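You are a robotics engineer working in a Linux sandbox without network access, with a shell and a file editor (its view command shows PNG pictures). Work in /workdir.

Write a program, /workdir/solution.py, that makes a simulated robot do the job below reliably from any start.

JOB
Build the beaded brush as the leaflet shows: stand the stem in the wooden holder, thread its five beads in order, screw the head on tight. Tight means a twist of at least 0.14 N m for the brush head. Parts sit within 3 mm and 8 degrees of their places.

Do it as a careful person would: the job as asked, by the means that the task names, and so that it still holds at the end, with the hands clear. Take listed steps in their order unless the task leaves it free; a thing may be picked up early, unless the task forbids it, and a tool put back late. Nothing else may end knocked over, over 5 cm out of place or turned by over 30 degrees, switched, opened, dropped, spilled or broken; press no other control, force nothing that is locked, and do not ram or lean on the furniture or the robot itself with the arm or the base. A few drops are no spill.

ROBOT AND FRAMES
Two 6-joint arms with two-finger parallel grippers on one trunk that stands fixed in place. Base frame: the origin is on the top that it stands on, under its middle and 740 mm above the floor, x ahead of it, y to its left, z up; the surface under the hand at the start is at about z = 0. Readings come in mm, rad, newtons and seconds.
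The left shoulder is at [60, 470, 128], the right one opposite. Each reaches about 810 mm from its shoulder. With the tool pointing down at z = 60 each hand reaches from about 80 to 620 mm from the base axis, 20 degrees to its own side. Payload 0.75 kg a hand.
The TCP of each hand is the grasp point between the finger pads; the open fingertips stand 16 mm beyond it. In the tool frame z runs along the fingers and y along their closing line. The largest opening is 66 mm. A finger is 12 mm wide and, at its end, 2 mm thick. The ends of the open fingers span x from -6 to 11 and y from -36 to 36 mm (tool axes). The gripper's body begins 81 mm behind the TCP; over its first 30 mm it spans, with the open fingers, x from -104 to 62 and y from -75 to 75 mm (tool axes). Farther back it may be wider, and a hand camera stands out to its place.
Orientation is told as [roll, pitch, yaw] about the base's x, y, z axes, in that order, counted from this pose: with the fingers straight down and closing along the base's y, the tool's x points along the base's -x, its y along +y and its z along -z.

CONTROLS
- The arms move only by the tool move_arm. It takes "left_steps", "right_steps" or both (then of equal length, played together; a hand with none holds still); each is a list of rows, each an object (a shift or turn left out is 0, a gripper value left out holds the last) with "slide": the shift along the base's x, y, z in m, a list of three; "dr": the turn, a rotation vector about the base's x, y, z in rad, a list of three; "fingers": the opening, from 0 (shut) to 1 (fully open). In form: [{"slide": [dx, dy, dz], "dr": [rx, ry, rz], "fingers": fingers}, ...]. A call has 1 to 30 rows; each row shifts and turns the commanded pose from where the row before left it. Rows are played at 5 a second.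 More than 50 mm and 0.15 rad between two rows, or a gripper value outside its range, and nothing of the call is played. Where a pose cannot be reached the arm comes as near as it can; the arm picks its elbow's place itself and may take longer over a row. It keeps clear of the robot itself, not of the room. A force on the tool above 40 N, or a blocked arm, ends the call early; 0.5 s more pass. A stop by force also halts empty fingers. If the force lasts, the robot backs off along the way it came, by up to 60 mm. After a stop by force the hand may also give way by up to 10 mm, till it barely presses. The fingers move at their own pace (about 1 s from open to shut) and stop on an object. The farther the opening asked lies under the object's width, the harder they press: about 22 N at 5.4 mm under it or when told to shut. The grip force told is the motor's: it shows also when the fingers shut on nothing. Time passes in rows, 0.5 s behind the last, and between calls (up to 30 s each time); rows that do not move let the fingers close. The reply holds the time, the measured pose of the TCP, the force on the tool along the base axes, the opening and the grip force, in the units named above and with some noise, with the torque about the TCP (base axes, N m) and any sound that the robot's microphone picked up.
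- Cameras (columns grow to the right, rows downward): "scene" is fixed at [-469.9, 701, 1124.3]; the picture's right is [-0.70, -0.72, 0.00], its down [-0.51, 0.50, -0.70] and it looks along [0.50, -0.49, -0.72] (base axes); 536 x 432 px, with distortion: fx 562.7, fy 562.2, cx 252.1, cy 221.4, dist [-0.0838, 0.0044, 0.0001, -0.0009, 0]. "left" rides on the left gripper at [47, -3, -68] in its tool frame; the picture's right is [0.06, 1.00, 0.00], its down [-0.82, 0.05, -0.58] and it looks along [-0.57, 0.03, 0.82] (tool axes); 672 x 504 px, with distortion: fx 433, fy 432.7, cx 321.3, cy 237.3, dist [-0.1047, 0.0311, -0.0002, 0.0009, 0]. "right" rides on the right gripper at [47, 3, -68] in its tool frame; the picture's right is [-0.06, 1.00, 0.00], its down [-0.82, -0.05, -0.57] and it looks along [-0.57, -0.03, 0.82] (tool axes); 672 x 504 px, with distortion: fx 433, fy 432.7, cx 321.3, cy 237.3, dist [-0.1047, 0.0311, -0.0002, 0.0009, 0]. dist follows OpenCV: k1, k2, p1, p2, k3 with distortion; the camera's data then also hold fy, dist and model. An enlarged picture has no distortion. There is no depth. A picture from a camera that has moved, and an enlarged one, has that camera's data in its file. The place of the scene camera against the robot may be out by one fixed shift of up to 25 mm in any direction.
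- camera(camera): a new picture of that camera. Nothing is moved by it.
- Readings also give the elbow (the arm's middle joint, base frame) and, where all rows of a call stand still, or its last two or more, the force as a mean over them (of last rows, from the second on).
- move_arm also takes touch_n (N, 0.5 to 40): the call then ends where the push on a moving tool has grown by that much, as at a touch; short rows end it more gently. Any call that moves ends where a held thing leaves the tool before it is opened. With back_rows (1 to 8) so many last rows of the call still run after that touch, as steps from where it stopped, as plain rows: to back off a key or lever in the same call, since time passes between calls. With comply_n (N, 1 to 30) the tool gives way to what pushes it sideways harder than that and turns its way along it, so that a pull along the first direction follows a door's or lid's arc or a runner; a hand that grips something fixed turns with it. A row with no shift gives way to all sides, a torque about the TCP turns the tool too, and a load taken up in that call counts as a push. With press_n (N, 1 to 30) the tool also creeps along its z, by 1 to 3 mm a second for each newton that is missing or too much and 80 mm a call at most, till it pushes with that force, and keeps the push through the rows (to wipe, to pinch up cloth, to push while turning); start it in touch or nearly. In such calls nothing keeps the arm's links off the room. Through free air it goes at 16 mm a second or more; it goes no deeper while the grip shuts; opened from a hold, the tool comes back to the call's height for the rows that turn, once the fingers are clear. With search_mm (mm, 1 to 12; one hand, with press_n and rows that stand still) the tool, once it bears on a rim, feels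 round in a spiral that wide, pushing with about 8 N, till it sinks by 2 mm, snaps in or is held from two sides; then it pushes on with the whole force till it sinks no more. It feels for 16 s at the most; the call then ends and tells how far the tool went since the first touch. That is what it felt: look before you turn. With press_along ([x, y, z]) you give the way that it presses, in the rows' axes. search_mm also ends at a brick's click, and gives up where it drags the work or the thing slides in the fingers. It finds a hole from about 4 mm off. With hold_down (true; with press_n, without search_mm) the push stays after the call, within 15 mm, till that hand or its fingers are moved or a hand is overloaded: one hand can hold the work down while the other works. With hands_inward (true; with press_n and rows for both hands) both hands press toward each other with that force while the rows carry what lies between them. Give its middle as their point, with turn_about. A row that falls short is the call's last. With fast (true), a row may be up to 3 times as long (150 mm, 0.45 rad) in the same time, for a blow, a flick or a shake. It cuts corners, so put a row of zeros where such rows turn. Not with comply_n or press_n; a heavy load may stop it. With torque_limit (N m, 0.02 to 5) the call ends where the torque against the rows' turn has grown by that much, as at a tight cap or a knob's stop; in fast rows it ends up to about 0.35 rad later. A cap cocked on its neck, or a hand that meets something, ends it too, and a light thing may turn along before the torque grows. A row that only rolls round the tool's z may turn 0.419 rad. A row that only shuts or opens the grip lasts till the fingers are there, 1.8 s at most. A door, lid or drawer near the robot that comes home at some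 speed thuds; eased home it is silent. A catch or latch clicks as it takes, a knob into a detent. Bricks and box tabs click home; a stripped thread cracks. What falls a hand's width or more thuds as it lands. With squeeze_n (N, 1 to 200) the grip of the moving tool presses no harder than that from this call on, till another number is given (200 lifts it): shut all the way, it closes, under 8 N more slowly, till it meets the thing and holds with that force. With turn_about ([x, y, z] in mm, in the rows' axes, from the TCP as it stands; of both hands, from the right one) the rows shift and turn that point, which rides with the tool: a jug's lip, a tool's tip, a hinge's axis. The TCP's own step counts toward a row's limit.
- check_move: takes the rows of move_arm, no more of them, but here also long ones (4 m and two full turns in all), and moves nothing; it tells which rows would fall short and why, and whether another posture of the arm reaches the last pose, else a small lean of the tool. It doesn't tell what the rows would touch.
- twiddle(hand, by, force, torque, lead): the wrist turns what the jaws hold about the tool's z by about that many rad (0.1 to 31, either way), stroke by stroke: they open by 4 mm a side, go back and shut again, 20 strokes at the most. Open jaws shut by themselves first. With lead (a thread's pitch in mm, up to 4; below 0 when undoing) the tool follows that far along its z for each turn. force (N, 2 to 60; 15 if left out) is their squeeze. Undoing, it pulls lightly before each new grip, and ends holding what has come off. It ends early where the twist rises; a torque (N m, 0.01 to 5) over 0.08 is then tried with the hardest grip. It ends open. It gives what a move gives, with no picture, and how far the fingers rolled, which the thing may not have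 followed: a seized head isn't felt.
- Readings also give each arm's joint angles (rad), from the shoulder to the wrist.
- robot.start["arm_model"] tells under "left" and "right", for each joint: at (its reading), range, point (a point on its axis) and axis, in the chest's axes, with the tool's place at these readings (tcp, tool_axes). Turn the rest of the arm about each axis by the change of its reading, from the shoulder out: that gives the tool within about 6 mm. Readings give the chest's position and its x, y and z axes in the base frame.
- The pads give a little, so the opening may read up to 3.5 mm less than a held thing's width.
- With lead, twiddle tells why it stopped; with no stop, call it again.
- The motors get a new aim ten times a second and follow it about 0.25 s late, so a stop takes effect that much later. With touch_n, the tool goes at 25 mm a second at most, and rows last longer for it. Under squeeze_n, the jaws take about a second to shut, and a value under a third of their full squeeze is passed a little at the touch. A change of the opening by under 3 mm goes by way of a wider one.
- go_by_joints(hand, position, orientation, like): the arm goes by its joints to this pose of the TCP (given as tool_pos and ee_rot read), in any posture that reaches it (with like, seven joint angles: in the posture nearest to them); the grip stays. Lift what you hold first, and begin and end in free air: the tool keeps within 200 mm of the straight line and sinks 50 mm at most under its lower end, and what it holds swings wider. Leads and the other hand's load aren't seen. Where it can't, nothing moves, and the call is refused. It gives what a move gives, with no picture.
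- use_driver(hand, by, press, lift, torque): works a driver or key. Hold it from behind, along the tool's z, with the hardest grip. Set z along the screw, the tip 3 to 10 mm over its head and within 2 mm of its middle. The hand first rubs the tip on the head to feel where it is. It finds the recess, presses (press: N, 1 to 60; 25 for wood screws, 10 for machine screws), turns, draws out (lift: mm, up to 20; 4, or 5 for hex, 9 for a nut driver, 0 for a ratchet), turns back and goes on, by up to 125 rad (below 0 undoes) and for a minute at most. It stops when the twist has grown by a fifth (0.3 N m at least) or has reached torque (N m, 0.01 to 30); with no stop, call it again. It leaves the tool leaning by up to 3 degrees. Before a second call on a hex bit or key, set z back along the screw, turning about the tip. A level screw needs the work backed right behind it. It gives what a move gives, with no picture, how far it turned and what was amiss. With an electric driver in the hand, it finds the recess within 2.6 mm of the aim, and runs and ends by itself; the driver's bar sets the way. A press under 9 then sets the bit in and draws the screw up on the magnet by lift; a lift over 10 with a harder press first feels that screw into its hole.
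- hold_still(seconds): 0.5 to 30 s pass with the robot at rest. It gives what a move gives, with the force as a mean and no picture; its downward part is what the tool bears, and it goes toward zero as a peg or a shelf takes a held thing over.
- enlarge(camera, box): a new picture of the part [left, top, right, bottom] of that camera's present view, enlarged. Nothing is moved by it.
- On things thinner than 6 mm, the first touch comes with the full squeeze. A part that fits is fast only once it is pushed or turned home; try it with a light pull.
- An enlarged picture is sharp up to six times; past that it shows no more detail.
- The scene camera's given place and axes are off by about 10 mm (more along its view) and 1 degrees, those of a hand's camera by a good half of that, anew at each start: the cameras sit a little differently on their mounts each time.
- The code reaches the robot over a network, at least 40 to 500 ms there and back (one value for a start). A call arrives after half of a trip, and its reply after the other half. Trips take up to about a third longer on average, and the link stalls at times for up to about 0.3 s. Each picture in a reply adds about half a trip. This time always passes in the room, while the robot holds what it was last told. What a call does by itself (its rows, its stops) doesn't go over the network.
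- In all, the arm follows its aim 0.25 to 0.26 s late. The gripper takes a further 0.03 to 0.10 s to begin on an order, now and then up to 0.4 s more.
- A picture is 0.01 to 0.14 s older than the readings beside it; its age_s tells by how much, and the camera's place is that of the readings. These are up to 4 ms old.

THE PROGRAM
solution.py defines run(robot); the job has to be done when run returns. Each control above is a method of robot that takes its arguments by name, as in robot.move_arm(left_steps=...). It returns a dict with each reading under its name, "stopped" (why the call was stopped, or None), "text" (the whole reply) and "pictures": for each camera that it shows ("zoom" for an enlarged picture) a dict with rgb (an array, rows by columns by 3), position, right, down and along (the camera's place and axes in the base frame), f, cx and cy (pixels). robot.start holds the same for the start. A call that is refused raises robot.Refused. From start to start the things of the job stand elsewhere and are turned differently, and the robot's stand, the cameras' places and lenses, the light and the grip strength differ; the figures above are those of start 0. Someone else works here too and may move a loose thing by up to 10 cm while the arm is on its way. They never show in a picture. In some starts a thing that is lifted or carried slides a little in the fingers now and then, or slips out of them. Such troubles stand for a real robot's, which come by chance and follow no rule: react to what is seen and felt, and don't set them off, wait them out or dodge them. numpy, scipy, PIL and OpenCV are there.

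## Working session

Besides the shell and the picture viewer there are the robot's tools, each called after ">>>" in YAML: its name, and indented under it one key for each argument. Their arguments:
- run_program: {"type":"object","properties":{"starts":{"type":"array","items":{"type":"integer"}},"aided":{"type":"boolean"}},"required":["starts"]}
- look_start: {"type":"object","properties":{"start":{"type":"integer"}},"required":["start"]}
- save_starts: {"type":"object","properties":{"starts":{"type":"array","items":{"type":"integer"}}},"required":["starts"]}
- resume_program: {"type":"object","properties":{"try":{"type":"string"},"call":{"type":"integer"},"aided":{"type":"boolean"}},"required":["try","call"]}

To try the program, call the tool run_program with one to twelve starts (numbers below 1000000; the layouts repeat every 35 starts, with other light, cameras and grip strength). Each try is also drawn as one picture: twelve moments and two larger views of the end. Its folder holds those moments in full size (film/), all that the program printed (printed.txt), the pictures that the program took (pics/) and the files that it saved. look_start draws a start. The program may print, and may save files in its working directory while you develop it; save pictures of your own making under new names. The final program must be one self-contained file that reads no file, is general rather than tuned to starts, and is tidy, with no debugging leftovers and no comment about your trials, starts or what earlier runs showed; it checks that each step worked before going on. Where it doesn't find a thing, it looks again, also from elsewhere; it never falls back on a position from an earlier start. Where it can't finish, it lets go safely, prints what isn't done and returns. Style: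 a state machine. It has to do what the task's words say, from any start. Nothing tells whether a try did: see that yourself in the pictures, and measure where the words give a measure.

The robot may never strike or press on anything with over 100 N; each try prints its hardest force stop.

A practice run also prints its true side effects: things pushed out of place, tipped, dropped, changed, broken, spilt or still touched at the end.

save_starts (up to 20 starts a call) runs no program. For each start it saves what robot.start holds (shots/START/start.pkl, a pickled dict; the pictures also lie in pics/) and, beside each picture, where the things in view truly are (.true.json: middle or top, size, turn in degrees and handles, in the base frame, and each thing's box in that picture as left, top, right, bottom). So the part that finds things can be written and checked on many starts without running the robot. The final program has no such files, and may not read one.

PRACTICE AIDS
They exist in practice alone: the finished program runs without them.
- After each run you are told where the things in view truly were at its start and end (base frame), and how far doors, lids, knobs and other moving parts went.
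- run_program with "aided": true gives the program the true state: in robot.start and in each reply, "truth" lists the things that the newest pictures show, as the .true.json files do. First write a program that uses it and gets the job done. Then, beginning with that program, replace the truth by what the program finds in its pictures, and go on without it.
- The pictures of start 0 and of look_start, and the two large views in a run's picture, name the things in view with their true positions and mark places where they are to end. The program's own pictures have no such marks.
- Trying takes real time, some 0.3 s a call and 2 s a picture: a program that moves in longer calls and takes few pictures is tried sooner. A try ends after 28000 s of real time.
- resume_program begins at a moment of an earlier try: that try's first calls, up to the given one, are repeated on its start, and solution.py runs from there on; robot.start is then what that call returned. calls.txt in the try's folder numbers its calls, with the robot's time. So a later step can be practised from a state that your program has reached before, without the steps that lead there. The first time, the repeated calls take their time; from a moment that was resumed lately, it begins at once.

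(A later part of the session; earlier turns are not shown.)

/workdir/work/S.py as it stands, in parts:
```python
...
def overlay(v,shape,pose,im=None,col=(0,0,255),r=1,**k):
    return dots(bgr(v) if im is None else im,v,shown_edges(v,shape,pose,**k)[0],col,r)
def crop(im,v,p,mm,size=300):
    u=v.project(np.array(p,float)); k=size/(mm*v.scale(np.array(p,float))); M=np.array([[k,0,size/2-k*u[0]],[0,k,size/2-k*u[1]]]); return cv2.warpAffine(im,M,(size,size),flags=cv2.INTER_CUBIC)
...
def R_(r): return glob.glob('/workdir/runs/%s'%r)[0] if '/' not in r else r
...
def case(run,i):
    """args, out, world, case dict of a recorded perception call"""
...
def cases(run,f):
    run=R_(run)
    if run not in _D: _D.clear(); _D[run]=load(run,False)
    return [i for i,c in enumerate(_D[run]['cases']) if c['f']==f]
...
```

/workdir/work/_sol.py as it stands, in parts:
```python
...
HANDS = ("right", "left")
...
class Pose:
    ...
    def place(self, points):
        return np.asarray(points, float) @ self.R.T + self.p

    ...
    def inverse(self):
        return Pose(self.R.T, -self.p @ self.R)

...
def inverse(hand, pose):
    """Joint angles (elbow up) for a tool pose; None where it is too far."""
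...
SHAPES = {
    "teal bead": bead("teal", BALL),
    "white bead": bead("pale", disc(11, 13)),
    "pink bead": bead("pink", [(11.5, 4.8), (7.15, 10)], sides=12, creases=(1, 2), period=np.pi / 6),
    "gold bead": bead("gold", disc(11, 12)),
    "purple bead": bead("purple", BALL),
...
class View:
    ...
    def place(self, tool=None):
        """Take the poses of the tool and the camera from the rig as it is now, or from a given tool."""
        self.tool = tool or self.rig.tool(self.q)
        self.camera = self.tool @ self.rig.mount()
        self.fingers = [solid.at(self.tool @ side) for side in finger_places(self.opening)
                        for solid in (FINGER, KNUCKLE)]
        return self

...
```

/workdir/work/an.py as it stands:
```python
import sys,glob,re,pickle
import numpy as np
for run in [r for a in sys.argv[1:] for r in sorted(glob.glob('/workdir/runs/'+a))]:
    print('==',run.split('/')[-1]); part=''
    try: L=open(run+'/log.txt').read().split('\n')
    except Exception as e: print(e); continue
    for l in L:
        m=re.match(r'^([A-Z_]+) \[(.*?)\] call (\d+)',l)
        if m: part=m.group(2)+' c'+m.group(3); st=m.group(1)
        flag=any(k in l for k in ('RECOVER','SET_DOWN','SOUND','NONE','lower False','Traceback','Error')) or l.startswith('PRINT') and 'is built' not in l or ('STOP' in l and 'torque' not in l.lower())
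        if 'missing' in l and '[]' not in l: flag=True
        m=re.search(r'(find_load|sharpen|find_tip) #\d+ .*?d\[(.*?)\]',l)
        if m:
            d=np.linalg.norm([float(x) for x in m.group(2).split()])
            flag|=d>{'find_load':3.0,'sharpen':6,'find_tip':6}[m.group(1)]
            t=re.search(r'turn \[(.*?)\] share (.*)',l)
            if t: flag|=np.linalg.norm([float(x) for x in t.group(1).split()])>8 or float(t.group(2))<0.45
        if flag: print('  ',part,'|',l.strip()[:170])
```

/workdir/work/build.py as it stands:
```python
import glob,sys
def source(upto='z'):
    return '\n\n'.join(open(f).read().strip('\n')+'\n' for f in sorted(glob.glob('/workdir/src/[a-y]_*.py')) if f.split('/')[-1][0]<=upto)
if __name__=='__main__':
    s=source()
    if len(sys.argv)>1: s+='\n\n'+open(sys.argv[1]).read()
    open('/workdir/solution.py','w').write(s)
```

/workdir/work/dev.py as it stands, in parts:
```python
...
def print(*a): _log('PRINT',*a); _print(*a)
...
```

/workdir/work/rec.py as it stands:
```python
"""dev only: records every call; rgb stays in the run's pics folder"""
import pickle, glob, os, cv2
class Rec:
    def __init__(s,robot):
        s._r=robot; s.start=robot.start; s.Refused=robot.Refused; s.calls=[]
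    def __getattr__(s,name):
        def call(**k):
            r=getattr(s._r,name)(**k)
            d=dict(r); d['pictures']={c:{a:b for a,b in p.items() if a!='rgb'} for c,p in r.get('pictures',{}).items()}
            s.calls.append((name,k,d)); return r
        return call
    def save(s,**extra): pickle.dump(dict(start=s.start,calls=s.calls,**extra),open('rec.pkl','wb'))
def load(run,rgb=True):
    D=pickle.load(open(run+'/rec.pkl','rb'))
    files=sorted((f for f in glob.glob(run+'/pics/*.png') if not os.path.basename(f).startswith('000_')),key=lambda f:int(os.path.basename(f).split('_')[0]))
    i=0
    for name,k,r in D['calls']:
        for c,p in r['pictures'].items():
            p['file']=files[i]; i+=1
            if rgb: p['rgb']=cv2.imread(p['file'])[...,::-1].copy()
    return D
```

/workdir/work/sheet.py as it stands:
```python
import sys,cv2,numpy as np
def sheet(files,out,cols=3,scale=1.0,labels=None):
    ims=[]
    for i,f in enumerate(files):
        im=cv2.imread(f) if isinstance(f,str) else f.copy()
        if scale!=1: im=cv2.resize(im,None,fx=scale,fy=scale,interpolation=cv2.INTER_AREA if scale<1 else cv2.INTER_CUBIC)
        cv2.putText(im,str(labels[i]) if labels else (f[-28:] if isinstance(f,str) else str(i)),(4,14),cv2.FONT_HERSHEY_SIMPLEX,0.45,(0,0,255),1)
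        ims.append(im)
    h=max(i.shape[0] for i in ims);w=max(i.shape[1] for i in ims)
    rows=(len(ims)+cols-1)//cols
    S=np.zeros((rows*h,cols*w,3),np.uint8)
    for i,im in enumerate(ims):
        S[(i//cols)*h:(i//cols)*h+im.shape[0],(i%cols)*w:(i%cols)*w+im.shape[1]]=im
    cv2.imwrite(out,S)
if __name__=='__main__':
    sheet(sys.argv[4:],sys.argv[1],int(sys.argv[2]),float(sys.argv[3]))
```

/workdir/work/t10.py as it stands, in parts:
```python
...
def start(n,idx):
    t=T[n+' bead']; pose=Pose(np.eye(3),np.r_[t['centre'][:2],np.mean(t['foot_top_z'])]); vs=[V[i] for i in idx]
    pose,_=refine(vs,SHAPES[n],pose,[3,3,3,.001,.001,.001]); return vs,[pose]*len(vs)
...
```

>>> run_program:
  starts: [44,45,47,48,49,50]
  aided: true

```text
start 44: the program ran to its end; ended at 3 s after 2 calls; force stops 0; side effects: none; picture: runs/026_start44/film.png
truly, at the start (base frame, mm): brush stem middle [357.0, -278.0, 68.0], turned -76.0 degrees; teal bead middle [126.0, 187.0, 9.0], turned -63.0 degrees; white bead middle [389.0, -24.0, 7.0], turned 37.0 degrees; pink bead middle [380.0, -144.0, 10.0], turned -175.0 degrees; gold bead middle [147.0, -64.0, 6.0], turned 174.0 degrees; purple bead middle [237.0, -62.0, 9.0], turned 89.0 degrees; brush head middle [252.0, -124.0, 35.0], turned 74.0 degrees; parts board middle [320.0, 110.0, 9.0], turned -90.0 degrees; black bead middle [295.0, 135.0, 17.0], turned -90.0 degrees; orange bead middle [345.0, 160.0, 19.0], turned -90.0 degrees; leaflet middle [592.0, 2.0, 133.0], turned -84.0 degrees; parts board middle [364.0, -307.0, 12.0], turned -76.0 degrees
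truly, at the end (base frame, mm): brush stem middle [357.0, -278.0, 68.0], turned -76.0 degrees; teal bead middle [126.0, 187.0, 9.0], turned -63.0 degrees; white bead middle [389.0, -24.0, 7.0], turned 37.0 degrees; pink bead middle [380.0, -144.0, 10.0], turned -175.0 degrees; gold bead middle [147.0, -64.0, 6.0], turned 174.0 degrees; purple bead middle [237.0, -62.0, 9.0], turned 89.0 degrees; brush head middle [252.0, -124.0, 35.0], turned 74.0 degrees; parts board middle [320.0, 110.0, 9.0], turned -90.0 degrees; black bead middle [295.0, 135.0, 17.0], turned -90.0 degrees; orange bead middle [345.0, 160.0, 19.0], turned -90.0 degrees; leaflet middle [592.0, 2.0, 133.0], turned -84.0 degrees; parts board middle [364.0, -307.0, 12.0], turned -76.0 degrees
le "solution.py", line 1558, in run
    state = state()
  File "solution.py", line 2035, in g
    try: return f(self)
                ~^^^^^^
  File "solution.py", line 1712, in begin
    tool, shoulder = self.arm.tool, SHOULDER[self.arm.hand]
                     ^^^^^^^^^^^^^
  File "solution.py", line 1403, in tool
    return self.rig.tool(self.q)
           ~~~~~~~~~~~~~^^^^^^^^
  File "solution.py", line 415, in tool
    R, p = forward(self.hand, q + self.errors[:6])[:2]
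                              ~~^~~~~~~~~~~~~~~~~
TypeError: unsupported operand type(s) for +: 'NoneType' and 'float'

start 45: the program ran to its end; ended at 707 s after 562 calls; force stops 0; side effects: none; picture: runs/026_start45/film.png
truly, at the start (base frame, mm): brush stem middle [204.0, -278.0, 68.0], turned -112.0 degrees; teal bead middle [149.0, 69.0, 9.0], turned -121.0 degrees; white bead middle [198.0, -84.0, 7.0], turned 143.0 degrees; pink bead middle [143.0, -32.0, 10.0], turned -177.0 degrees; gold bead middle [206.0, -136.0, 6.0], turned 159.0 degrees; purple bead middle [330.0, -192.0, 9.0], turned 96.0 degrees; brush head middle [380.0, -229.0, 35.0], turned 136.0 degrees; parts board middle [193.0, -306.0, 12.0], turned -112.0 degrees; orange bead middle [295.0, 160.0, 19.0], turned -90.0 degrees; black bead middle [245.0, 135.0, 17.0], turned -90.0 degrees
truly, at the end (base frame, mm): brush stem middle [280.0, -100.0, 72.0], turned -92.0 degrees; teal bead middle [280.0, -100.0, 55.0], turned 27.0 degrees; white bead middle [280.0, -100.0, 70.0], turned -108.0 degrees; pink bead middle [281.0, -100.0, 87.0], turned 131.0 degrees; gold bead middle [281.0, -100.0, 103.0], turned -169.0 degrees; purple bead middle [280.0, -100.0, 118.0], turned -164.0 degrees; brush head middle [280.0, -100.0, 161.0], turned 138.0 degrees; parts board middle [193.0, -306.0, 12.0], turned -112.0 degrees; orange bead middle [295.0, 160.0, 19.0], turned -90.0 degrees; black bead middle [245.0, 135.0, 17.0], turned -90.0 degrees
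The brush is built.

start 47: the program ran to its end; ended at 780 s after 616 calls; force stops 1, the hardest at 46 N; side effects: none; picture: runs/026_start47/film.png
truly, at the start (base frame, mm): brush stem middle [106.0, -268.0, 68.0], turned -125.0 degrees; teal bead middle [98.0, -130.0, 9.0], turned 75.0 degrees; white bead middle [227.0, -231.0, 7.0], turned 22.0 degrees; pink bead middle [316.0, 176.0, 10.0], turned -176.0 degrees; gold bead middle [85.0, 260.0, 6.0], turned 127.0 degrees; purple bead middle [74.0, -65.0, 9.0], turned 127.0 degrees; brush head middle [216.0, -38.0, 35.0], turned -75.0 degrees; leaflet middle [372.0, -68.0, 133.0], turned -89.0 degrees; parts board middle [89.0, -292.0, 12.0], turned -125.0 degrees; orange bead middle [195.0, 160.0, 19.0], turned -90.0 degrees
truly, at the end (base frame, mm): brush stem middle [180.0, -100.0, 72.0], turned -33.0 degrees; teal bead middle [180.0, -100.0, 55.0], turned 53.0 degrees; white bead middle [180.0, -100.0, 70.0], turned 68.0 degrees; pink bead middle [180.0, -100.0, 87.0], turned -140.0 degrees; gold bead middle [180.0, -99.0, 103.0], turned -171.0 degrees; purple bead middle [180.0, -99.0, 118.0], turned 26.0 degrees; brush head middle [180.0, -100.0, 161.0], turned -112.0 degrees; parts board middle [90.0, -293.0, 12.0], turned -125.0 degrees; orange bead middle [195.0, 160.0, 19.0], turned -90.0 degrees; black bead middle [145.0, 135.0, 17.0], turned -90.0 degrees
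stem: it did not go in
stem: it did not go in
The brush is built.

start 48: the program ran to its end; ended at 695 s after 663 calls; force stops 0; side effects: none; picture: runs/026_start48/film.png
truly, at the start (base frame, mm): brush stem middle [225.0, -255.0, 68.0], turned -56.0 degrees; teal bead middle [242.0, -162.0, 9.0], turned 176.0 degrees; white bead middle [68.0, 159.0, 7.0], turned -134.0 degrees; pink bead middle [74.0, -93.0, 10.0], turned -94.0 degrees; gold bead middle [301.0, 151.0, 6.0], turned 80.0 degrees; purple bead middle [323.0, 64.0, 9.0], turned 156.0 degrees; brush head middle [130.0, -261.0, 35.0], turned 111.0 degrees; orange bead middle [245.0, 210.0, 19.0], turned -90.0 degrees; parts board middle [220.0, 160.0, 9.0], turned -90.0 degrees; black bead middle [195.0, 185.0, 17.0], turned -90.0 degrees; parts board middle [242.0, -279.0, 12.0], turned -56.0 degrees; leaflet middle [498.0, -165.0, 133.0], turned -99.0 degrees
truly, at the end (base frame, mm): brush stem middle [230.0, -50.0, 72.0], turned 30.0 degrees; teal bead middle [231.0, -50.0, 55.0], turned 93.0 degrees; white bead middle [231.0, -50.0, 70.0], turned -155.0 degrees; pink bead middle [231.0, -50.0, 87.0], turned 177.0 degrees; gold bead middle [230.0, -50.0, 103.0], turned 159.0 degrees; purple bead middle [230.0, -50.0, 118.0], turned 151.0 degrees; brush head middle [230.0, -50.0, 161.0], turned 109.0 degrees; parts board middle [242.0, -279.0, 12.0], turned -56.0 degrees; orange bead middle [245.0, 210.0, 19.0], turned -90.0 degrees; black bead middle [195.0, 185.0, 17.0], turned -90.0 degrees; parts board middle [220.0, 160.0, 9.0], turned -90.0 degrees
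teal bead: it did not go in
teal bead: it did not go in
white bead: it did not go in
white bead: it did not go in
The brush is built.

start 49: the program ran to its end; ended at 885 s after 590 calls; force stops 0; side effects: none; picture: runs/026_start49/film.png
truly, at the start (base frame, mm): brush stem middle [57.0, -252.0, 68.0], turned -88.0 degrees; teal bead middle [165.0, 256.0, 9.0], turned 148.0 degrees; white bead middle [290.0, -29.0, 7.0], turned 86.0 degrees; pink bead middle [64.0, 91.0, 10.0], turned 54.0 degrees; gold bead middle [261.0, -154.0, 6.0], turned -59.0 degrees; purple bead middle [203.0, 50.0, 19.0], turned 48.0 degrees; brush head middle [152.0, -52.0, 35.0], turned -51.0 degrees; parts board middle [58.0, -282.0, 12.0], turned -88.0 degrees; orange bead middle [195.0, 160.0, 19.0], turned -90.0 degrees
truly, at the end (base frame, mm): brush stem middle [180.0, -100.0, 72.0], turned -153.0 degrees; teal bead middle [180.0, -100.0, 55.0], turned -128.0 degrees; white bead middle [180.0, -100.0, 70.0], turned 108.0 degrees; pink bead middle [180.0, -100.0, 87.0], turned 24.0 degrees; gold bead middle [180.0, -100.0, 103.0], turned -106.0 degrees; purple bead middle [180.0, -101.0, 118.0], turned -15.0 degrees; brush head middle [180.0, -100.0, 161.0], turned -108.0 degrees; parts board middle [57.0, -283.0, 12.0], turned -88.0 degrees; orange bead middle [198.0, 166.0, 19.0], turned -89.0 degrees; black bead middle [149.0, 141.0, 17.0], turned -89.0 degrees
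The brush is built.

start 50: the program ran to its end; ended at 805 s after 643 calls; force stops 0; side effects: none; picture: runs/026_start50/film.png
truly, at the start (base frame, mm): brush stem middle [123.0, -197.0, 68.0], turned -93.0 degrees; teal bead middle [108.0, 89.0, 9.0], turned 38.0 degrees; white bead middle [314.0, 1.0, 7.0], turned 8.0 degrees; pink bead middle [100.0, -8.0, 10.0], turned 68.0 degrees; gold bead middle [122.0, 42.0, 6.0], turned 2.0 degrees; purple bead middle [320.0, 143.0, 9.0], turned -147.0 degrees; brush head middle [175.0, -224.0, 35.0], turned -161.0 degrees; leaflet middle [465.0, -113.0, 133.0], turned -87.0 degrees; parts board middle [220.0, 160.0, 9.0], turned -90.0 degrees; black bead middle [195.0, 185.0, 17.0], turned -90.0 degrees; orange bead middle [245.0, 210.0, 19.0], turned -90.0 degrees; parts board middle [122.0, -227.0, 12.0], turned -93.0 degrees
truly, at the end (base frame, mm): brush stem middle [230.0, -50.0, 72.0], turned 90.0 degrees; teal bead middle [229.0, -50.0, 55.0], turned 37.0 degrees; white bead middle [230.0, -50.0, 70.0], turned 2.0 degrees; pink bead middle [230.0, -50.0, 87.0], turned 88.0 degrees; gold bead middle [229.0, -50.0, 103.0], turned 26.0 degrees; purple bead middle [229.0, -50.0, 118.0], turned 118.0 degrees; brush head middle [230.0, -50.0, 161.0], turned 128.0 degrees; orange bead middle [245.0, 210.0, 19.0], turned -90.0 degrees; parts board middle [122.0, -227.0, 12.0], turned -93.0 degrees; black bead middle [195.0, 185.0, 17.0], turned -90.0 degrees; parts board middle [220.0, 160.0, 9.0], turned -90.0 degrees
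stem: it did not go in
stem: it did not go in
stem: it did not go in
The brush is built.
```

```bash
cd /workdir/work; python3 an.py '026*'
```

```text
== 026_start44
   stem right c0 | Traceback (most recent call last):
   stem right c0 | TypeError: unsupported operand type(s) for +: 'NoneType' and 'float'
== 026_start45
   white bead right c220 | find_load #27 d[ 0.  -0.  -0.1] turn [23.  -0.  55.4] share 0.66
   pink bead right c289 | lower False 12:1.1/1 11:1.2/4 7:0.7/2 4:0.4/4 2:0.6/5 1:0.3/1 -1:0.6/4 -2:0.8/4 -5:0.4/6 -7:0.9/5 -10:0.6/4 -16:0.4/5 -23:0.3/5 -31:0.6/5 -36:0.4/5 -44:0.4/5 -50:1.2/6 -5
   pink bead right c289 | find_load #36 d[ 0.9 -0.   2.3] turn [34.5 -0.9 83. ] share 0.66
   purple bead right c422 | find_load #54 d[ 0.5  0.  -0.5] turn [  5.  -20.8  22.8] share 0.70
   head right c473 | find_load #59 d[-0.2 -0.1 -1.1] turn [-0.1 -0.3  0.1] share 0.37
   head right c473 | find_load #60 d[ 1.8 -0.   5.2] turn [0.8 0.3 0.2] share 0.50
== 026_start47
   stem right c89 | find_load #8 d[0.6 0.1 0.9] turn [-0.4  3.2  0.5] share 0.43
   stem right c89 | lower False 14:1.4/4 8:1.6/2 6:0.4/2 5:1.4/4 2:0.4/4 -0:1.2/0 -1:1.0/4 -1:1.0/14
   stem right c89 | PRINT stem: it did not go in
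   stem right c111 | lower False 16:1.6/1 12:1.3/5 7:0.6/5 4:0.6/5 2:0.4/5 -0:1.3/5 -1:0.7/8 -1:0.7/10 -2:0.7/15
   stem right c111 | PRINT stem: it did not go in
   stem right c133 | lower False 16:2.4/3 11:0.8/5 4:1.2/4 4:1.8/4 2:0.7/4 -0:0.5/5 -2:1.0/6 -2:1.1/7 -2:1.2/10 -2:1.2/7 -2:1.4/9 -2:1.3/10 -2:1.1/10 -9:1.9/2 -11:2.4/13
   stem right c133 | find_load #19 d[-0.7  0.  -1.1] turn [ 0.2 -7.6  0.3] share 0.32
   white bead right c261 | find_load #37 d[ 0.1 -0.  -0.4] turn [ 6.9 -0.3 16.1] share 0.63
   pink bead left c335 | find_load #46 d[0. 0. 0.] turn [-16.8  -0.  -24.8] share 0.63
   gold bead left c390 | STOP stopped in row 1 (left hand): the force on the tool passed its limit at 46 N (the readings are from after the
   purple bead right c472 | find_load #64 d[ 0. -0.  0.] turn [ -45.4    0.9 -113.7] share 0.71
   head left c526 | find_load #69 d[-1.6  0.1 -0.9] turn [-0.1 -0.2  0.1] share 0.43
   head left c535 | find_load #72 d[ 0.   0.  -0.1] turn [-0.1 -0.1 -0.2] share 0.43
   head left c535 | lower False 27:1.0/-8 23:0.8/5 14:0.8/6 7:0.7/6 2:0.8/5 -3:0.3/5 -4:1.1/4 -5:0.6/4 -3:1.0/-7 -3:1.2/-8 -5:0.5/-7 -5:1.2/10 -5:1.4/8 -5:0.8/6 -6:0.5/12
== 026_start48
   stem right c82 | sharpen #7 holder d[-0.7 -2.3 -5.5] tilt 0 edges 0.63
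   stem right c86 | find_load #9 d[ 0.2 -0.  -0.1] turn [ 0.2  0.8 -0.1] share 0.44
   teal bead right c144 | find_tip #16 d[ 4.4  0.3 -6.6]
   teal bead right c148 | lower False 12:1.8/0 5:0.5/-0 5:0.9/-1 6:1.4/-1 5:0.8/-2 4:1.0/5 2:0.4/6 2:1.2/8 2:1.2/12
   teal bead right c148 | PRINT teal bead: it did not go in
   teal bead right c171 | lower False 19:0.4/-4 16:0.7/4 9:0.7/4 6:0.3/4 5:0.7/1 2:0.6/2 1:1.1/8 0:1.2/12
   teal bead right c171 | PRINT teal bead: it did not go in
   teal bead right c191 | find_load #28 d[ 0.3 -0.  -0.3] turn [ 91.7   1.5 138.5] share 0.58
   white bead right c242 | sharpen #32 white bead d[-6.9 -0.1 -7. ] tilt 0 edges 0.48
   white bead right c257 | find_load #33 d[ 1.9  0.1 -3. ] turn [-0.5 -1.   0.4] share 0.58
   white bead right c266 | lower False 11:1.0/1 7:0.8/3 6:0.5/1 6:0.4/-3 6:0.6/-2 5:0.4/-1 3:0.3/5 1:1.1/5 1:1.4/6 1:1.7/12
   white bead right c266 | PRINT white bead: it did not go in
   white bead right c288 | lower False 12:0.2/2 6:0.8/1 6:0.8/2 6:0.5/1 6:0.4/-1 6:1.2/-2 5:0.9/-0 3:0.6/-2 2:1.9/6 2:1.7/8 2:1.8/14
   white bead right c288 | PRINT white bead: it did not go in
   white bead right c311 | lower False 18:0.2/3 13:0.4/5 8:0.9/4 4:0.9/4 2:0.8/4 -1:0.7/5 -3:1.9/-0 -4:0.6/3 -6:0.8/5 -8:1.0/1 -10:0.7/4 -17:0.8/4 -24:0.5/5 -31:0.2/5 -38:0.2/5 -43:0.4/5 -50:1.1/5 
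   white bead right c311 | find_load #47 d[ 0.4 -0.3  0.4] turn [ 12.6 -44.8  59.4] share 0.57
   pink bead right c381 | lower False 13:0.6/1 9:0.1/2 8:0.8/4 8:0.4/3 6:0.9/-1 5:0.3/4 2:1.1/4 -0:0.6/5 -2:1.0/5 -5:0.7/4 -7:0.8/6 -8:0.6/6 -11:0.6/5 -18:0.8/4 -24:0.8/5 -31:0.7/5 -38:0.2/5 -45:0
   pink bead right c381 | find_load #56 d[-0. -0.  0.] turn [11.8  0.6 27.6] share 0.66
   gold bead left c454 | find_tip #63 d[ 2.7 -0.7 -5.6]
   purple bead left c499 | sharpen #69 purple bead d[ 0.4 -0.5 -6.4] tilt 1 edges 0.61
   head right c574 | find_load #79 d[ 1.3  0.  -3.9] turn [-0.5 -1.1  0.2] share 0.37
   head right c582 | lower False 13:1.8/3 6:1.1/3 4:1.2/4 2:1.3/3 1:0.2/0 -1:0.5/5 -2:1.0/4 -4:1.0/5 -5:1.0/9 -5:1.0/12
   head right c582 | find_load #83 d[-0.1  0.  -0. ] turn [-0.   0.5 -0.1] share 0.44
== 026_start49
   stem right c97 | find_load #11 d[-0.1  0.  -0.3] turn [ 0.2 -2.1 -0.1] share 0.41
   white bead right c211 | sharpen #24 white bead d[ 0.3  0.3 -6.3] tilt 0 edges 0.61
   white bead right c233 | find_load #29 d[ 1.1  0.1 -1.3] turn [  -1.    18.1 -164.2] share 0.60
   pink bead left c300 | find_load #38 d[ 0. -0.  0.] turn [12.2  0.2 27.4] share 0.61
   gold bead right c352 | sharpen #42 gold bead d[-0.5  0.5 -6.2] tilt 1 edges 0.74
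   gold bead right c374 | find_load #47 d[-0.1 -0.  -0. ] turn [ 1.7  1.6 -0.7] share 0.44
   purple bead right c418 | sharpen #51 purple bead d[ 0.4  1.  -6.4] tilt 0 edges 0.73
   purple bead right c442 | find_load #56 d[ 0.1  0.  -0.1] turn [ 57.9   1.9 139.6] share 0.64
   head left c499 | find_load #61 d[-1.   0.1 -1.3] turn [-0.2 -2.7 -0. ] share 0.38
   head left c499 | find_load #62 d[-1.   0.1  1.1] turn [ 0.5  2.6 -0.1] share 0.43
   head left c508 | find_load #64 d[-0.  0.  0.] turn [ 0.2 -0.1  0.1] share 0.41
== 026_start50
   stem right c87 | lower False 17:0.8/0 12:0.2/5 6:0.3/1 4:0.8/3 3:1.5/4 -0:0.6/2 -1:0.4/2 -2:1.3/12
   stem right c87 | PRINT stem: it did not go in
   stem right c109 | find_load #13 d[ 0.  0. -0.] turn [ 0.  -0.2 -0. ] share 0.43
   stem right c109 | lower False 11:1.4/-2 11:0.5/4 6:0.3/3 5:0.1/3 4:0.7/4 1:0.2/4 -0:0.5/4 -1:0.9/6 -1:1.0/10 -1:1.2/14
   stem right c109 | PRINT stem: it did not go in
   stem right c123 | find_load #16 d[-0.  -0.   0.1] turn [0.1 0.1 0. ] share 0.44
   stem right c132 | lower False 15:1.7/3 11:0.1/4 5:0.1/5 4:0.2/4 2:0.7/5 -0:0.6/4 -1:0.8/6 -1:1.5/6 -1:1.5/6 -1:1.4/7 -2:1.3/6 -2:1.3/8 -2:1.1/9 -2:1.0/9 -2:1.0/12
   stem right c132 | PRINT stem: it did not go in
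   stem right c160 | find_load #24 d[ 0.1 -0.  -0. ] turn [0.1 0.3 0.1] share 0.43
   teal bead right c225 | find_load #33 d[ 0.3 -0.  -0.3] turn [17.5  0.5 24.2] share 0.61
   pink bead left c368 | find_load #51 d[ 0. -0. -0.] turn [-11.6   0.5 -27.6] share 0.69
```

```bash
cd /workdir/work; export OMP_NUM_THREADS=1 OPENBLAS_NUM_THREADS=1; python3 - <<'E'
from S import *
D=load(R_('026_start44'),False)
for r in [D['start']]+[c[2] for c in D['calls']]:
    for h in HANDS: print(h,r[h+'_tool_pos'],r[h+'_ee_rot'],r[h+'_joint angles'],r[h+'_elbow'])
print([(c[0],c[1]) for c in D['calls']][0][1]['right_steps'][:2], len(D['calls']))
print(D['calls'][-1][2]['text'][:300])
import pickle
for f in sorted(glob.glob('/workdir/shots/*/start.pkl'),key=lambda f:int(f.split('/')[-2])):
    s=pickle.load(open(f,'rb')); print(f.split('/')[-2],*[(np.array(s[h+'_tool_pos']).round().astype(int).tolist(),s[h+'_joint angles'][3]) for h in HANDS],end=' ; ')
E
```

```text
right [298.3, -336.7, 268.7] [-0.003, 0.009, 0.002] [0.51, -0.271, 0.0, 1.723, 0.0, 1.698, 0.508] [39.9, -481.0, 433.0]
left [353.5, 27.7, 214.8] [0.013, 0.009, -0.001] [0.984, 0.867, 0.0, 0.227, 0.0, 2.063, 0.983] [208.1, 246.9, 277.0]
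right [296.7, -337.1, 289.2] [-0.005, 0.005, 0.004] [0.513, -0.267, 0.0, 1.651, -0.002, 1.766, 0.508] [41.2, -481.0, 433.0]
left [353.6, 27.9, 215.4] [0.011, 0.007, -0.001] [0.984, 0.866, 0.0, 0.225, 0.0, 2.063, 0.983] [208.1, 246.9, 277.0]
right [223.2, -469.7, 294.3] [-0.001, -0.013, -0.004] [0.003, -0.621, 0.0, 1.897, -0.002, 1.855, 0.005] [-66.1, -470.1, 407.1]
left [353.6, 27.8, 215.7] [0.011, 0.006, -0.002] [0.984, 0.866, 0.0, 0.225, 0.0, 2.063, 0.983] [208.1, 246.9, 277.0]
[{'slide': [-1.2703972432802857e-05, -2.4508230669084694e-06, 0.02131806367560472], 'dr': [1.7810112195065457e-05, 9.836662695685185e-06, -0.0001235565879511689]}] 2
time_s: 2.5
left_tool_pos: [353.6, 27.8, 215.7]
left_ee_rot: [0.011, 0.006, -0.002]
left_force: [-1.4, 1.5, -0.8]
left_ft_torque: [-0.25, -0.15, 0.0]
left_gripper_width: 65.9
left_finger_force: 0.1
left_joint angles: [0.984, 0.866, 0.0, 0.225, 0.0, 2.063, 0.983]
left_elbow: [208.1, 246.9, 277.0]
rig
0 ([336, -344, 241], 1.724) ([396, 470, 236], 1.627) ; 1 ([320, -270, 276], 1.515) ([288, 43, 262], 0.651) ; 2 ([288, -39, 265], 0.585) ([307, 177, 257], 1.358) ; 3 ([336, -250, 277], 1.412) ([340, 100, 216], 1.073) ; 4 ([245, -374, 323], 1.677) ([396, 470, 204], 1.73) ; 5 ([332, -255, 256], 1.513) ([290, 11, 216], 0.644) ; 6 ([286, -305, 336], 1.424) ([396, 470, 205], 1.73) ; 7 ([316, -160, 218], 1.414) ([373, 190, 217], 1.33) ; 8 ([352, -428, 275], 1.628) ([397, 470, 270], 1.501) ; 9 ([342, -414, 278], 1.642) ([353, 34, 215], 0.463) ; 10 ([341, -400, 263], 1.693) ([397, 470, 258], 1.548) ; 11 ([353, -31, 215], 0.375) ([336, 356, 288], 1.569) ; 12 ([301, -290, 317], 1.44) ([290, 6, 215], 0.588) ; 13 ([337, -248, 273], 1.417) ([350, 55, 216], 0.724) ; 14 ([359, -394, 312], 1.436) ([396, 471, 205], 1.73) ; 15 ([306, -285, 313], 1.431) ([396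, 471, 205], 1.73) ; 16 ([332, -344, 299], 1.522) ([397, 470, 294], 1.403) ; 17 ([334, -361, 271], 1.649) ([397, 470, 266], 1.518) ; 18 ([276, -221, 305], 1.388) ([352, 40, 216], 0.548) ; 19 ([297, -295, 288], 1.585) ([290, 4, 215], 0.56) ; 20 ([334, -450, 267], 1.724) ([290, -8, 218], 0.258) ; 21 ([379, -423, 262], 1.585) ([290, -4, 214], 0.419) ; 22 ([331, -127, 217], 1.234) ([323, 146, 217], 1.339) ; 23 ([312, -279, 334], 1.304) ([290, 0, 215], 0.496) ; 24 ([276, -91, 264], 1.045) ([374, 188, 217], 1.316) ; 25 ([392, -365, 270], 1.452) ([290, 14, 216], 0.682) ; 26 ([249, -372, 292], 1.796) ([397, 470, 287], 1.435) ; 27 ([288, -403, 287], 1.756) ([290, -4, 215], 0.396) ; 28 ([287, -305, 348], 1.36) ([396, 469, 205], 1.73) ; 29 ([344, -88, 239], 0.88) ([326, 140, 217], 1.306) ; 30 ([305, -475, 243], 1.895) ([396, 471, 238], 1.62) ; 31 ([322, -473, 253], 1.815) ([397, 470, 249], 1.583) ; 32 ([341, -443, 322], 1.478) ([395, 470, 204], 1.731) ; 33 ([315, -275, 306], 1.412) ([290, -5, 216], 0.396) ; 34 ([311, -345, 317], 1.508) ([290, 14, 215], 0.672) ; 35 ([290, -302, 295], 1.585) ([290, 6, 215], 0.579) ; 36 ([403, -268, 218], 1.431) ([352, 45, 215], 0.621) ; 37 ([347, -67, 215], 0.834) ([359, 216, 218], 1.457) ; 38 ([380, -249, 217], 1.473) ([352, 46, 215], 0.634) ; 39 ([276, -386, 316], 1.651) ([395, 471, 204], 1.73) ; 
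```

```bash
cd /workdir/work; export OMP_NUM_THREADS=1 OPENBLAS_NUM_THREADS=1; grep -n "None" ../src/b_kin.py ../src/d_view.py ../src/g_plan.py ../src/h_arm.py; sed -n 1,60p ../runs/026_start47/log.txt | cut -c1-220; sed -n 5,62p ../runs/026_start50/log.txt | cut -c1-220
```

```text
../src/b_kin.py:93:    """Joint angles (elbow up) for a tool pose; None where it is too far."""
../src/b_kin.py:99:        return None
../src/b_kin.py:116:    across = np.eye(3) - directions[:, :, None] * directions[:, None, :]
../src/d_view.py:28:    def mount(self, errors=None):
../src/d_view.py:29:        R = turn((self.errors if errors is None else errors)[9:]) @ self.told_mount.R
../src/d_view.py:37:        """The readings at which the tool truly has this pose, or None."""
../src/d_view.py:39:        return None if q is None else q - self.errors[:6]
../src/d_view.py:90:    values = cv2.remap(image, flat, None, cv2.INTER_LINEAR).reshape((-1,) + image.shape[2:])
../src/d_view.py:111:            maps = cv2.initUndistortRectifyMap(lens, np.array(picture["dist"], float), None, ideal, size,
../src/d_view.py:119:    def place(self, tool=None):
../src/d_view.py:191:        lines = uv[:, None] + offsets[:, None] * normals[:, None]
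../src/d_view.py:192:        aside = normals[:, None, ::-1] * [1.5, -1.5]
../src/d_view.py:195:        slope /= profile.mean((1, 2))[:, None] + 0.15
../src/g_plan.py:47:        forearm = elbow[:, None] + np.linspace(0, 1, 9)[:, None] * (wrist - elbow)[:, None]
../src/g_plan.py:48:        points = np.concatenate([self.balls[:, :3] @ R.transpose(0, 2, 1) + p[:, None], forearm], 1) + errors[6:9]
../src/g_plan.py:52:        low, high = (points - radii[:, None]).min(1) - 30, (points + radii[:, None]).max(1) + 30
../src/g_plan.py:62:        """The joint angles for a pose, or None if they are out of range."""
../src/g_plan.py:64:        return q if q is not None and np.all((q > JOINT_RANGES[:, 0]) & (q < JOINT_RANGES[:, 1])) else None
../src/g_plan.py:69:        if any(each is None for each in q) or abs(np.diff(q, axis=0)).max(initial=0) > 1.2:
../src/g_plan.py:79:        """Joint angles that lead from where the arm is to a pose without touching anything, or None."""
../src/g_plan.py:81:        if ends[1] is None:
../src/g_plan.py:82:            return None
../src/g_plan.py:84:        nodes = ends + [q for end in ends for q in self.lifts(end) if q is not None]
../src/g_plan.py:85:        nodes += [q for end in (0, 1) for q in self.lifts(np.r_[ends[end][:3], ends[1 - end][3:]]) if q is not None]
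../src/g_plan.py:87:        lengths = 40 + norm(p[:, None] - p, axis=2) + 60 * norm(np.array(nodes)[:, None] - nodes, axis=2)
../src/g_plan.py:92:            away = norm(forward(self.arm.hand, q)[1][:, None] - places, axis=2)
../src/g_plan.py:98:                return None
../src/g_plan.py:102:            blocked = next((step for step in zip(path, path[1:]) if not free(*step)), None)
../src/g_plan.py:170:            spots = (eye + distance * CLEAR_SIGHT) * [1, 0, 1] + side * np.arange(26, 85, 4)[:, None] * [0, 1, 0]
../src/g_plan.py:227:            ways = [(np.inf, None)]
../src/g_plan.py:243:    """A tool pose that sets a held part down on a free spot near the holder, upright or as it rested; or None."""
../src/g_plan.py:255:    return None
../src/h_arm.py:81:            if nxt is None:
../src/h_arm.py:123:        return self.play(self.aim + turns[:, None] * np.eye(6)[5], **options)
BEGIN [stem right] call 0 t 0
CALIBRATE [stem left] call 4 t 0
    take_stock #0 missing []
FIND_HOLDER [stem left] call 38 t 8
    recognise #1 holder [ 179.  -104.4   10.9] tilt 1 yaw 90 edges 0.58
MAKE_ROOM [stem right] call 50 t 9
INSPECT [stem right] call 50 t 9
    recognise #2 stem [ 105.3 -272.2   21.1] tilt 0 yaw -5 edges 0.51
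    truth [106.0, -268.0, 68.0] tilt 0 yaw -125.0 open 66.0 twist -0.00
PLAN [stem right] call 61 t 10
    grips #3 14 right slant 0.50 open 39
APPROACH [stem right] call 67 t 10
    sharpen #4 stem d[-0.1  1.1 -1.4] tilt 0 edges 0.59
    truth [106.0, -268.0, 68.0] tilt 0 yaw -125.0 open 38.9 twist -0.01
GRASP [stem right] call 77 t 11
CARRY [stem right] call 80 t 11
    find_load #5 d[ 0.1 -0.  -0.1] turn [ 0.6 -1.9  0.7] share 0.52
    find_load #6 d[1.3 0.  1.7] turn [-0.6 -0.5 -0.3] share 0.49
ALIGN [stem right] call 85 t 11
    sharpen #7 holder d[-0.5  0.4 -1.3] tilt 0 edges 0.61
INSERT [stem right] call 89 t 11
    find_load #8 d[0.6 0.1 0.9] turn [-0.4  3.2  0.5] share 0.43
    lower False 14:1.4/4 8:1.6/2 6:0.4/2 5:1.4/4 2:0.4/4 -0:1.2/0 -1:1.0/4 -1:1.0/14
    find_load #9 d[ 0.1 -0.   0.3] turn [ 0.  -0.4  0.1] share 0.48
PRINT stem: it did not go in
    truth [180.0, -99.0, 84.0] tilt 1 yaw -90.0 open 16.8 twist 0.01
CARRY [stem right] call 101 t 11
    find_load #10 d[ 0.2 -0.   0.8] turn [ 0.  -2.5  0.4] share 0.45
    find_load #11 d[0.1 0.  0.1] turn [ 0.2  0.4 -0.4] share 0.55
ALIGN [stem right] call 107 t 12
    sharpen #12 holder d[ 0.3 -0.6 -2. ] tilt 0 edges 0.58
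INSERT [stem right] call 111 t 12
    find_load #13 d[-0.  0. -0.] turn [-0. -0. -0.] share 0.52
    lower False 16:1.6/1 12:1.3/5 7:0.6/5 4:0.6/5 2:0.4/5 -0:1.3/5 -1:0.7/8 -1:0.7/10 -2:0.7/15
    find_load #14 d[ 0.1  0.  -0.1] turn [-0.1  0.2  0.2] share 0.51
PRINT stem: it did not go in
    truth [179.0, -97.0, 84.0] tilt 3 yaw 30.0 open 16.8 twist 0.01
CARRY [stem right] call 124 t 12
    find_load #15 d[-0.  -0.   0.1] turn [-0.   0.3  0.1] share 0.53
    find_load #16 d[ 0.1  0.  -0.1] turn [ 0.  -0.   0.1] share 0.50
ALIGN [stem right] call 129 t 13
    sharpen #17 holder d[-0.4 -0.6 -1.7] tilt 1 edges 0.58
INSERT [stem right] call 133 t 13
    find_load #18 d[ 0.1 -0.  -0.2] turn [-0.1 -0.2  0.1] share 0.47
    lower False 16:2.4/3 11:0.8/5 4:1.2/4 4:1.8/4 2:0.7/4 -0:0.5/5 -2:1.0/6 -2:1.1/7 -2:1.2/10 -2:1.2/7 -2:1.4/9 -2:1.3/10 -2:1.1/10 -9:1.9/2 -11:2.4/13
    find_load #19 d[-0.7  0.  -1.1] turn [ 0.2 -7.6  0.3] share 0.32
    truth [176.0, -106.0, 74.0] tilt 8 yaw -31.0 open 16.8 twist -0.02
RELEASE [stem right] call 151 t 13
    sharpen #20 stem d[0.6 0.9 0.8] tilt 1 edges 0.62
    truth [180.0, -100.0, 72.0] tilt 0 yaw -30.0 open 38.9 twist -0.01
INSPECT [teal bead right] call 156 t 13
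    recognise #21 teal bead [  96.9 -135.     7. ] tilt 0 yaw -179 edges 0.64
    truth [98.0, -130.0, 9.0] tilt 0 yaw 75.0 open 65.7 twist -0.05
PLAN [teal bead right] call 166 t 15
    grips #22 118 right slant 0.60 open 39
APPROACH [teal bead right] call 170 t 17
    sharpen #23 teal bead d[-0.5  0.3 -0.9] tilt 0 edges 0.65
    truth [98.0, -130.0, 9.0] tilt 0 yaw 75.0 open 38.9 twist -0.04
GRASP [teal bead right] call 180 t 17
CARRY [teal bead right] call 183 t 17
    recognise #1 holder [225.4 -50.9  12.2] tilt 0 yaw 91 edges 0.60
MAKE_ROOM [stem right] call 50 t 8
INSPECT [stem right] call 50 t 8
    recognise #2 stem [ 120.5 -198.7   23.5] tilt 0 yaw 26 edges 0.46
    truth [123.0, -197.0, 68.0] tilt 0 yaw -93.0 open 66.1 twist -0.08
PLAN [stem right] call 61 t 9
    grips #3 16 right slant 0.50 open 39
APPROACH [stem right] call 65 t 10
    sharpen #4 stem d[-0.5  0.   0.2] tilt 0 edges 0.57
    truth [123.0, -197.0, 68.0] tilt 0 yaw -93.0 open 39.1 twist 0.04
GRASP [stem right] call 75 t 10
CARRY [stem right] call 78 t 10
    find_load #5 d[ 0.1 -0.  -0.1] turn [ 1.3 -1.7  1.8] share 0.50
    find_load #6 d[ 0.2  0.  -0. ] turn [-0.1  0.2  0.1] share 0.50
ALIGN [stem right] call 83 t 10
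    sharpen #7 holder d[ 0.5 -0.9  0.2] tilt 0 edges 0.58
INSERT [stem right] call 87 t 10
    find_load #8 d[ 0.  0. -0.] turn [-0.   0.1  0. ] share 0.49
    lower False 17:0.8/0 12:0.2/5 6:0.3/1 4:0.8/3 3:1.5/4 -0:0.6/2 -1:0.4/2 -2:1.3/12
    find_load #9 d[ 0.3  0.1 -0.3] turn [-0.3  0.7 -0.2] share 0.53
PRINT stem: it did not go in
    truth [229.0, -48.0, 83.0] tilt 2 yaw 30.0 open 16.7 twist 0.02
CARRY [stem right] call 99 t 11
    find_load #10 d[-0.3 -0.1  0.2] turn [ 0.3 -0.8  0.2] share 0.48
    find_load #11 d[ 0.2  0.  -0.1] turn [-0.   0.1 -0.1] share 0.46
ALIGN [stem right] call 105 t 11
    sharpen #12 holder d[ 0.1  0.3 -0.1] tilt 0 edges 0.61
INSERT [stem right] call 109 t 11
    find_load #13 d[ 0.  0. -0.] turn [ 0.  -0.2 -0. ] share 0.43
    lower False 11:1.4/-2 11:0.5/4 6:0.3/3 5:0.1/3 4:0.7/4 1:0.2/4 -0:0.5/4 -1:0.9/6 -1:1.0/10 -1:1.2/14
    find_load #14 d[ 0. -0. -0.] turn [ 0.  -0.1 -0.2] share 0.47
PRINT stem: it did not go in
    truth [233.0, -50.0, 84.0] tilt 2 yaw -90.0 open 16.7 twist -0.02
CARRY [stem right] call 123 t 12
    find_load #15 d[-0.  0. -0.] turn [-0.   0.   0.1] share 0.45
    find_load #16 d[-0.  -0.   0.1] turn [0.1 0.1 0. ] share 0.44
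ALIGN [stem right] call 128 t 12
    sharpen #17 holder d[-0.5 -0.8  0.2] tilt 0 edges 0.58
INSERT [stem right] call 132 t 12
    find_load #18 d[ 0.  0. -0.] turn [-0.1  0.  -0.1] share 0.46
    lower False 15:1.7/3 11:0.1/4 5:0.1/5 4:0.2/4 2:0.7/5 -0:0.6/4 -1:0.8/6 -1:1.5/6 -1:1.5/6 -1:1.4/7 -2:1.3/6 -2:1.3/8 -2:1.1/9 -2:1.0/9 -2:1.0/12
    find_load #19 d[-0.3 -0.   0.1] turn [-0.1 -1.3  0. ] share 0.45
PRINT stem: it did not go in
    truth [230.0, -51.0, 84.0] tilt 1 yaw -30.0 open 16.7 twist 0.00
CARRY [stem right] call 151 t 12
    find_load #20 d[-0.2  0.  -0. ] turn [-0.2 -1.6 -0. ] share 0.51
    find_load #21 d[-0.  0.  0.] turn [ 0.  -0.   0.1] share 0.50
ALIGN [stem right] call 156 t 13
    sharpen #22 holder d[0.9 0.4 0.3] tilt 0 edges 0.67
INSERT [stem right] call 160 t 13
    find_load #23 d[-0.  -0.   0.1] turn [-0.   0.1  0. ] share 0.48
    lower True 20:0.7/-0 16:1.7/3 11:0.3/4 7:0.3/4 2:1.0/-1 1:0.8/3 0:1.0/4 -3:0.4/4 -5:0.4/3 -6:0.3/1 -10:0.3/4 -10:0.3/1 -11:0.4/2 -13:0.1/5 -13:0.2/6
    find_load #24 d[ 0.1 -0.  -0. ] turn [0.1 0.3 0.1] share 0.43
    truth [228.0, -50.0, 72.0] tilt 2 yaw 90.0 open 16.7 twist -0.05
RELEASE [stem right] call 179 t 13
    sharpen #25 stem d[1.1 0.  1.1] tilt 0 edges 0.61
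    truth [230.0, -50.0, 72.0] tilt 0 yaw 90.0 open 38.8 twist -0.02
INSPECT [teal bead right] call 184 t 14
```

```bash
cd /workdir/work; export OMP_NUM_THREADS=1 OPENBLAS_NUM_THREADS=1; cat > t58.py <<'E'
from S import *
ims=[]
for run,i,j in (('026_start47',9,7),('026_start50',9,7),('026_start50',19,17)):
    (name,views,hold),(pose,share),W,c=case(run,i); v=views[0]
    holder=case(run,j)[1]
    im=overlay(v,SHAPES[name],pose,r=1)
    tool=v.rig.tool(v.q); h=tool.inverse()@holder
    im=overlay(v,SHAPES['holder'],h,im=im,col=(0,255,0),r=1)
    print(run,(tool@pose).place([0,0,-18])-holder.place([0,0,12]),(tool@pose).axis,v.camera.p)
    ims.append(cv2.resize(im,(672,504)))
cv2.imwrite('o.png',np.hstack(ims))
E
python3 t58.py
```

```text
026_start47 [-0.11  0.94 -1.03] [-0.02 -0.    1.  ] [ 50.89   2.22 -71.41]
026_start50 [ 0.35  0.28 -2.57] [-0.    0.01  1.  ] [ 50.42   4.98 -69.31]
026_start50 [ 0.04 -0.23 -1.85] [-0.01 -0.03  1.  ] [ 50.42   4.98 -69.31]
```

View /workdir/work/o.png

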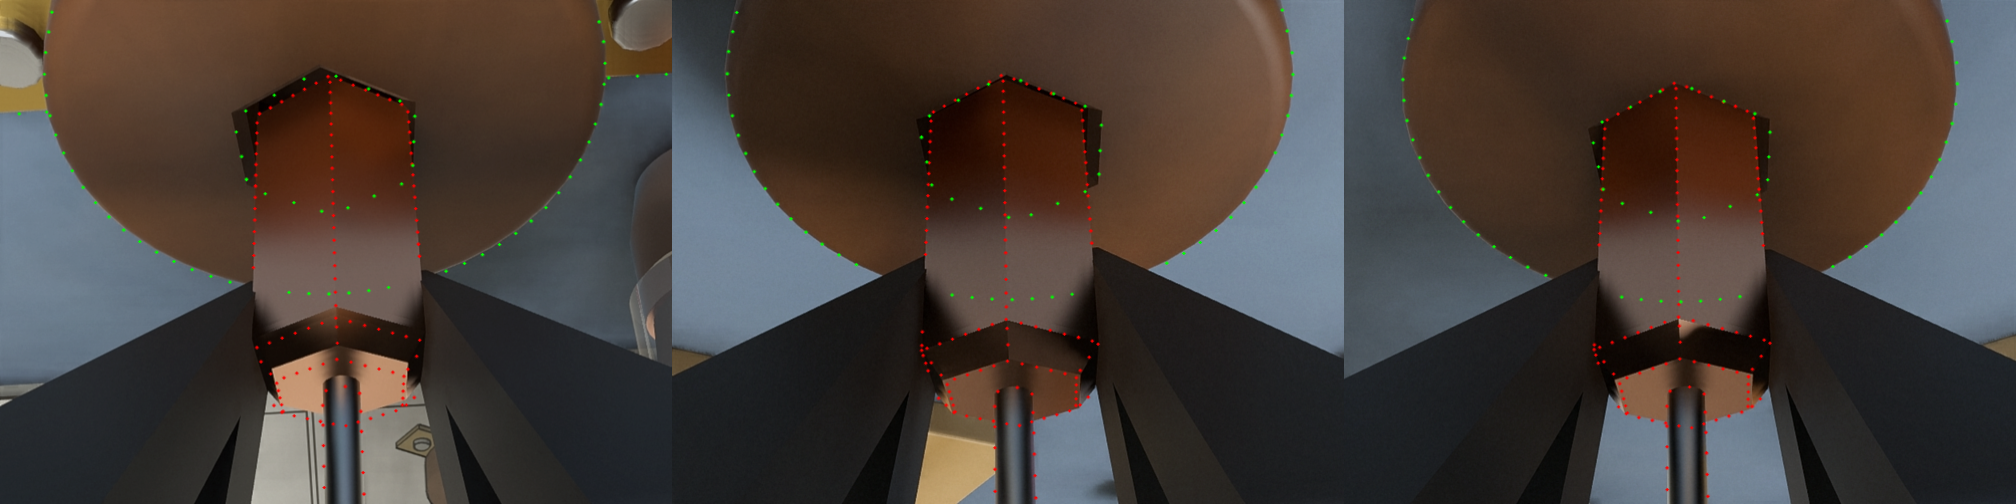

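```bash
cd /workdir/work; export OMP_NUM_THREADS=1 OPENBLAS_NUM_THREADS=1; cat > t59.py <<'E'
from S import *
ims=[]
for run,j in (('026_start47',7),('026_start50',7),('026_start45',7),('025_start40',7)):
    j=[k for k in cases(run,'sharpen') if case(run,k)[0][0]=='holder'][0]
    (name,views,pose,b,reach),out,W,c=case(run,j)
    v=views[0]
    im=np.clip((v.rgb[...,::-1]/255.)**.5*330-40,0,255).astype(np.uint8).copy()
    ims.append(crop(im,v,out.place([0,0,10]),36,450))
cv2.imwrite('o.png',np.hstack(ims))
E
python3 t59.py
```

```text
(no output)
```

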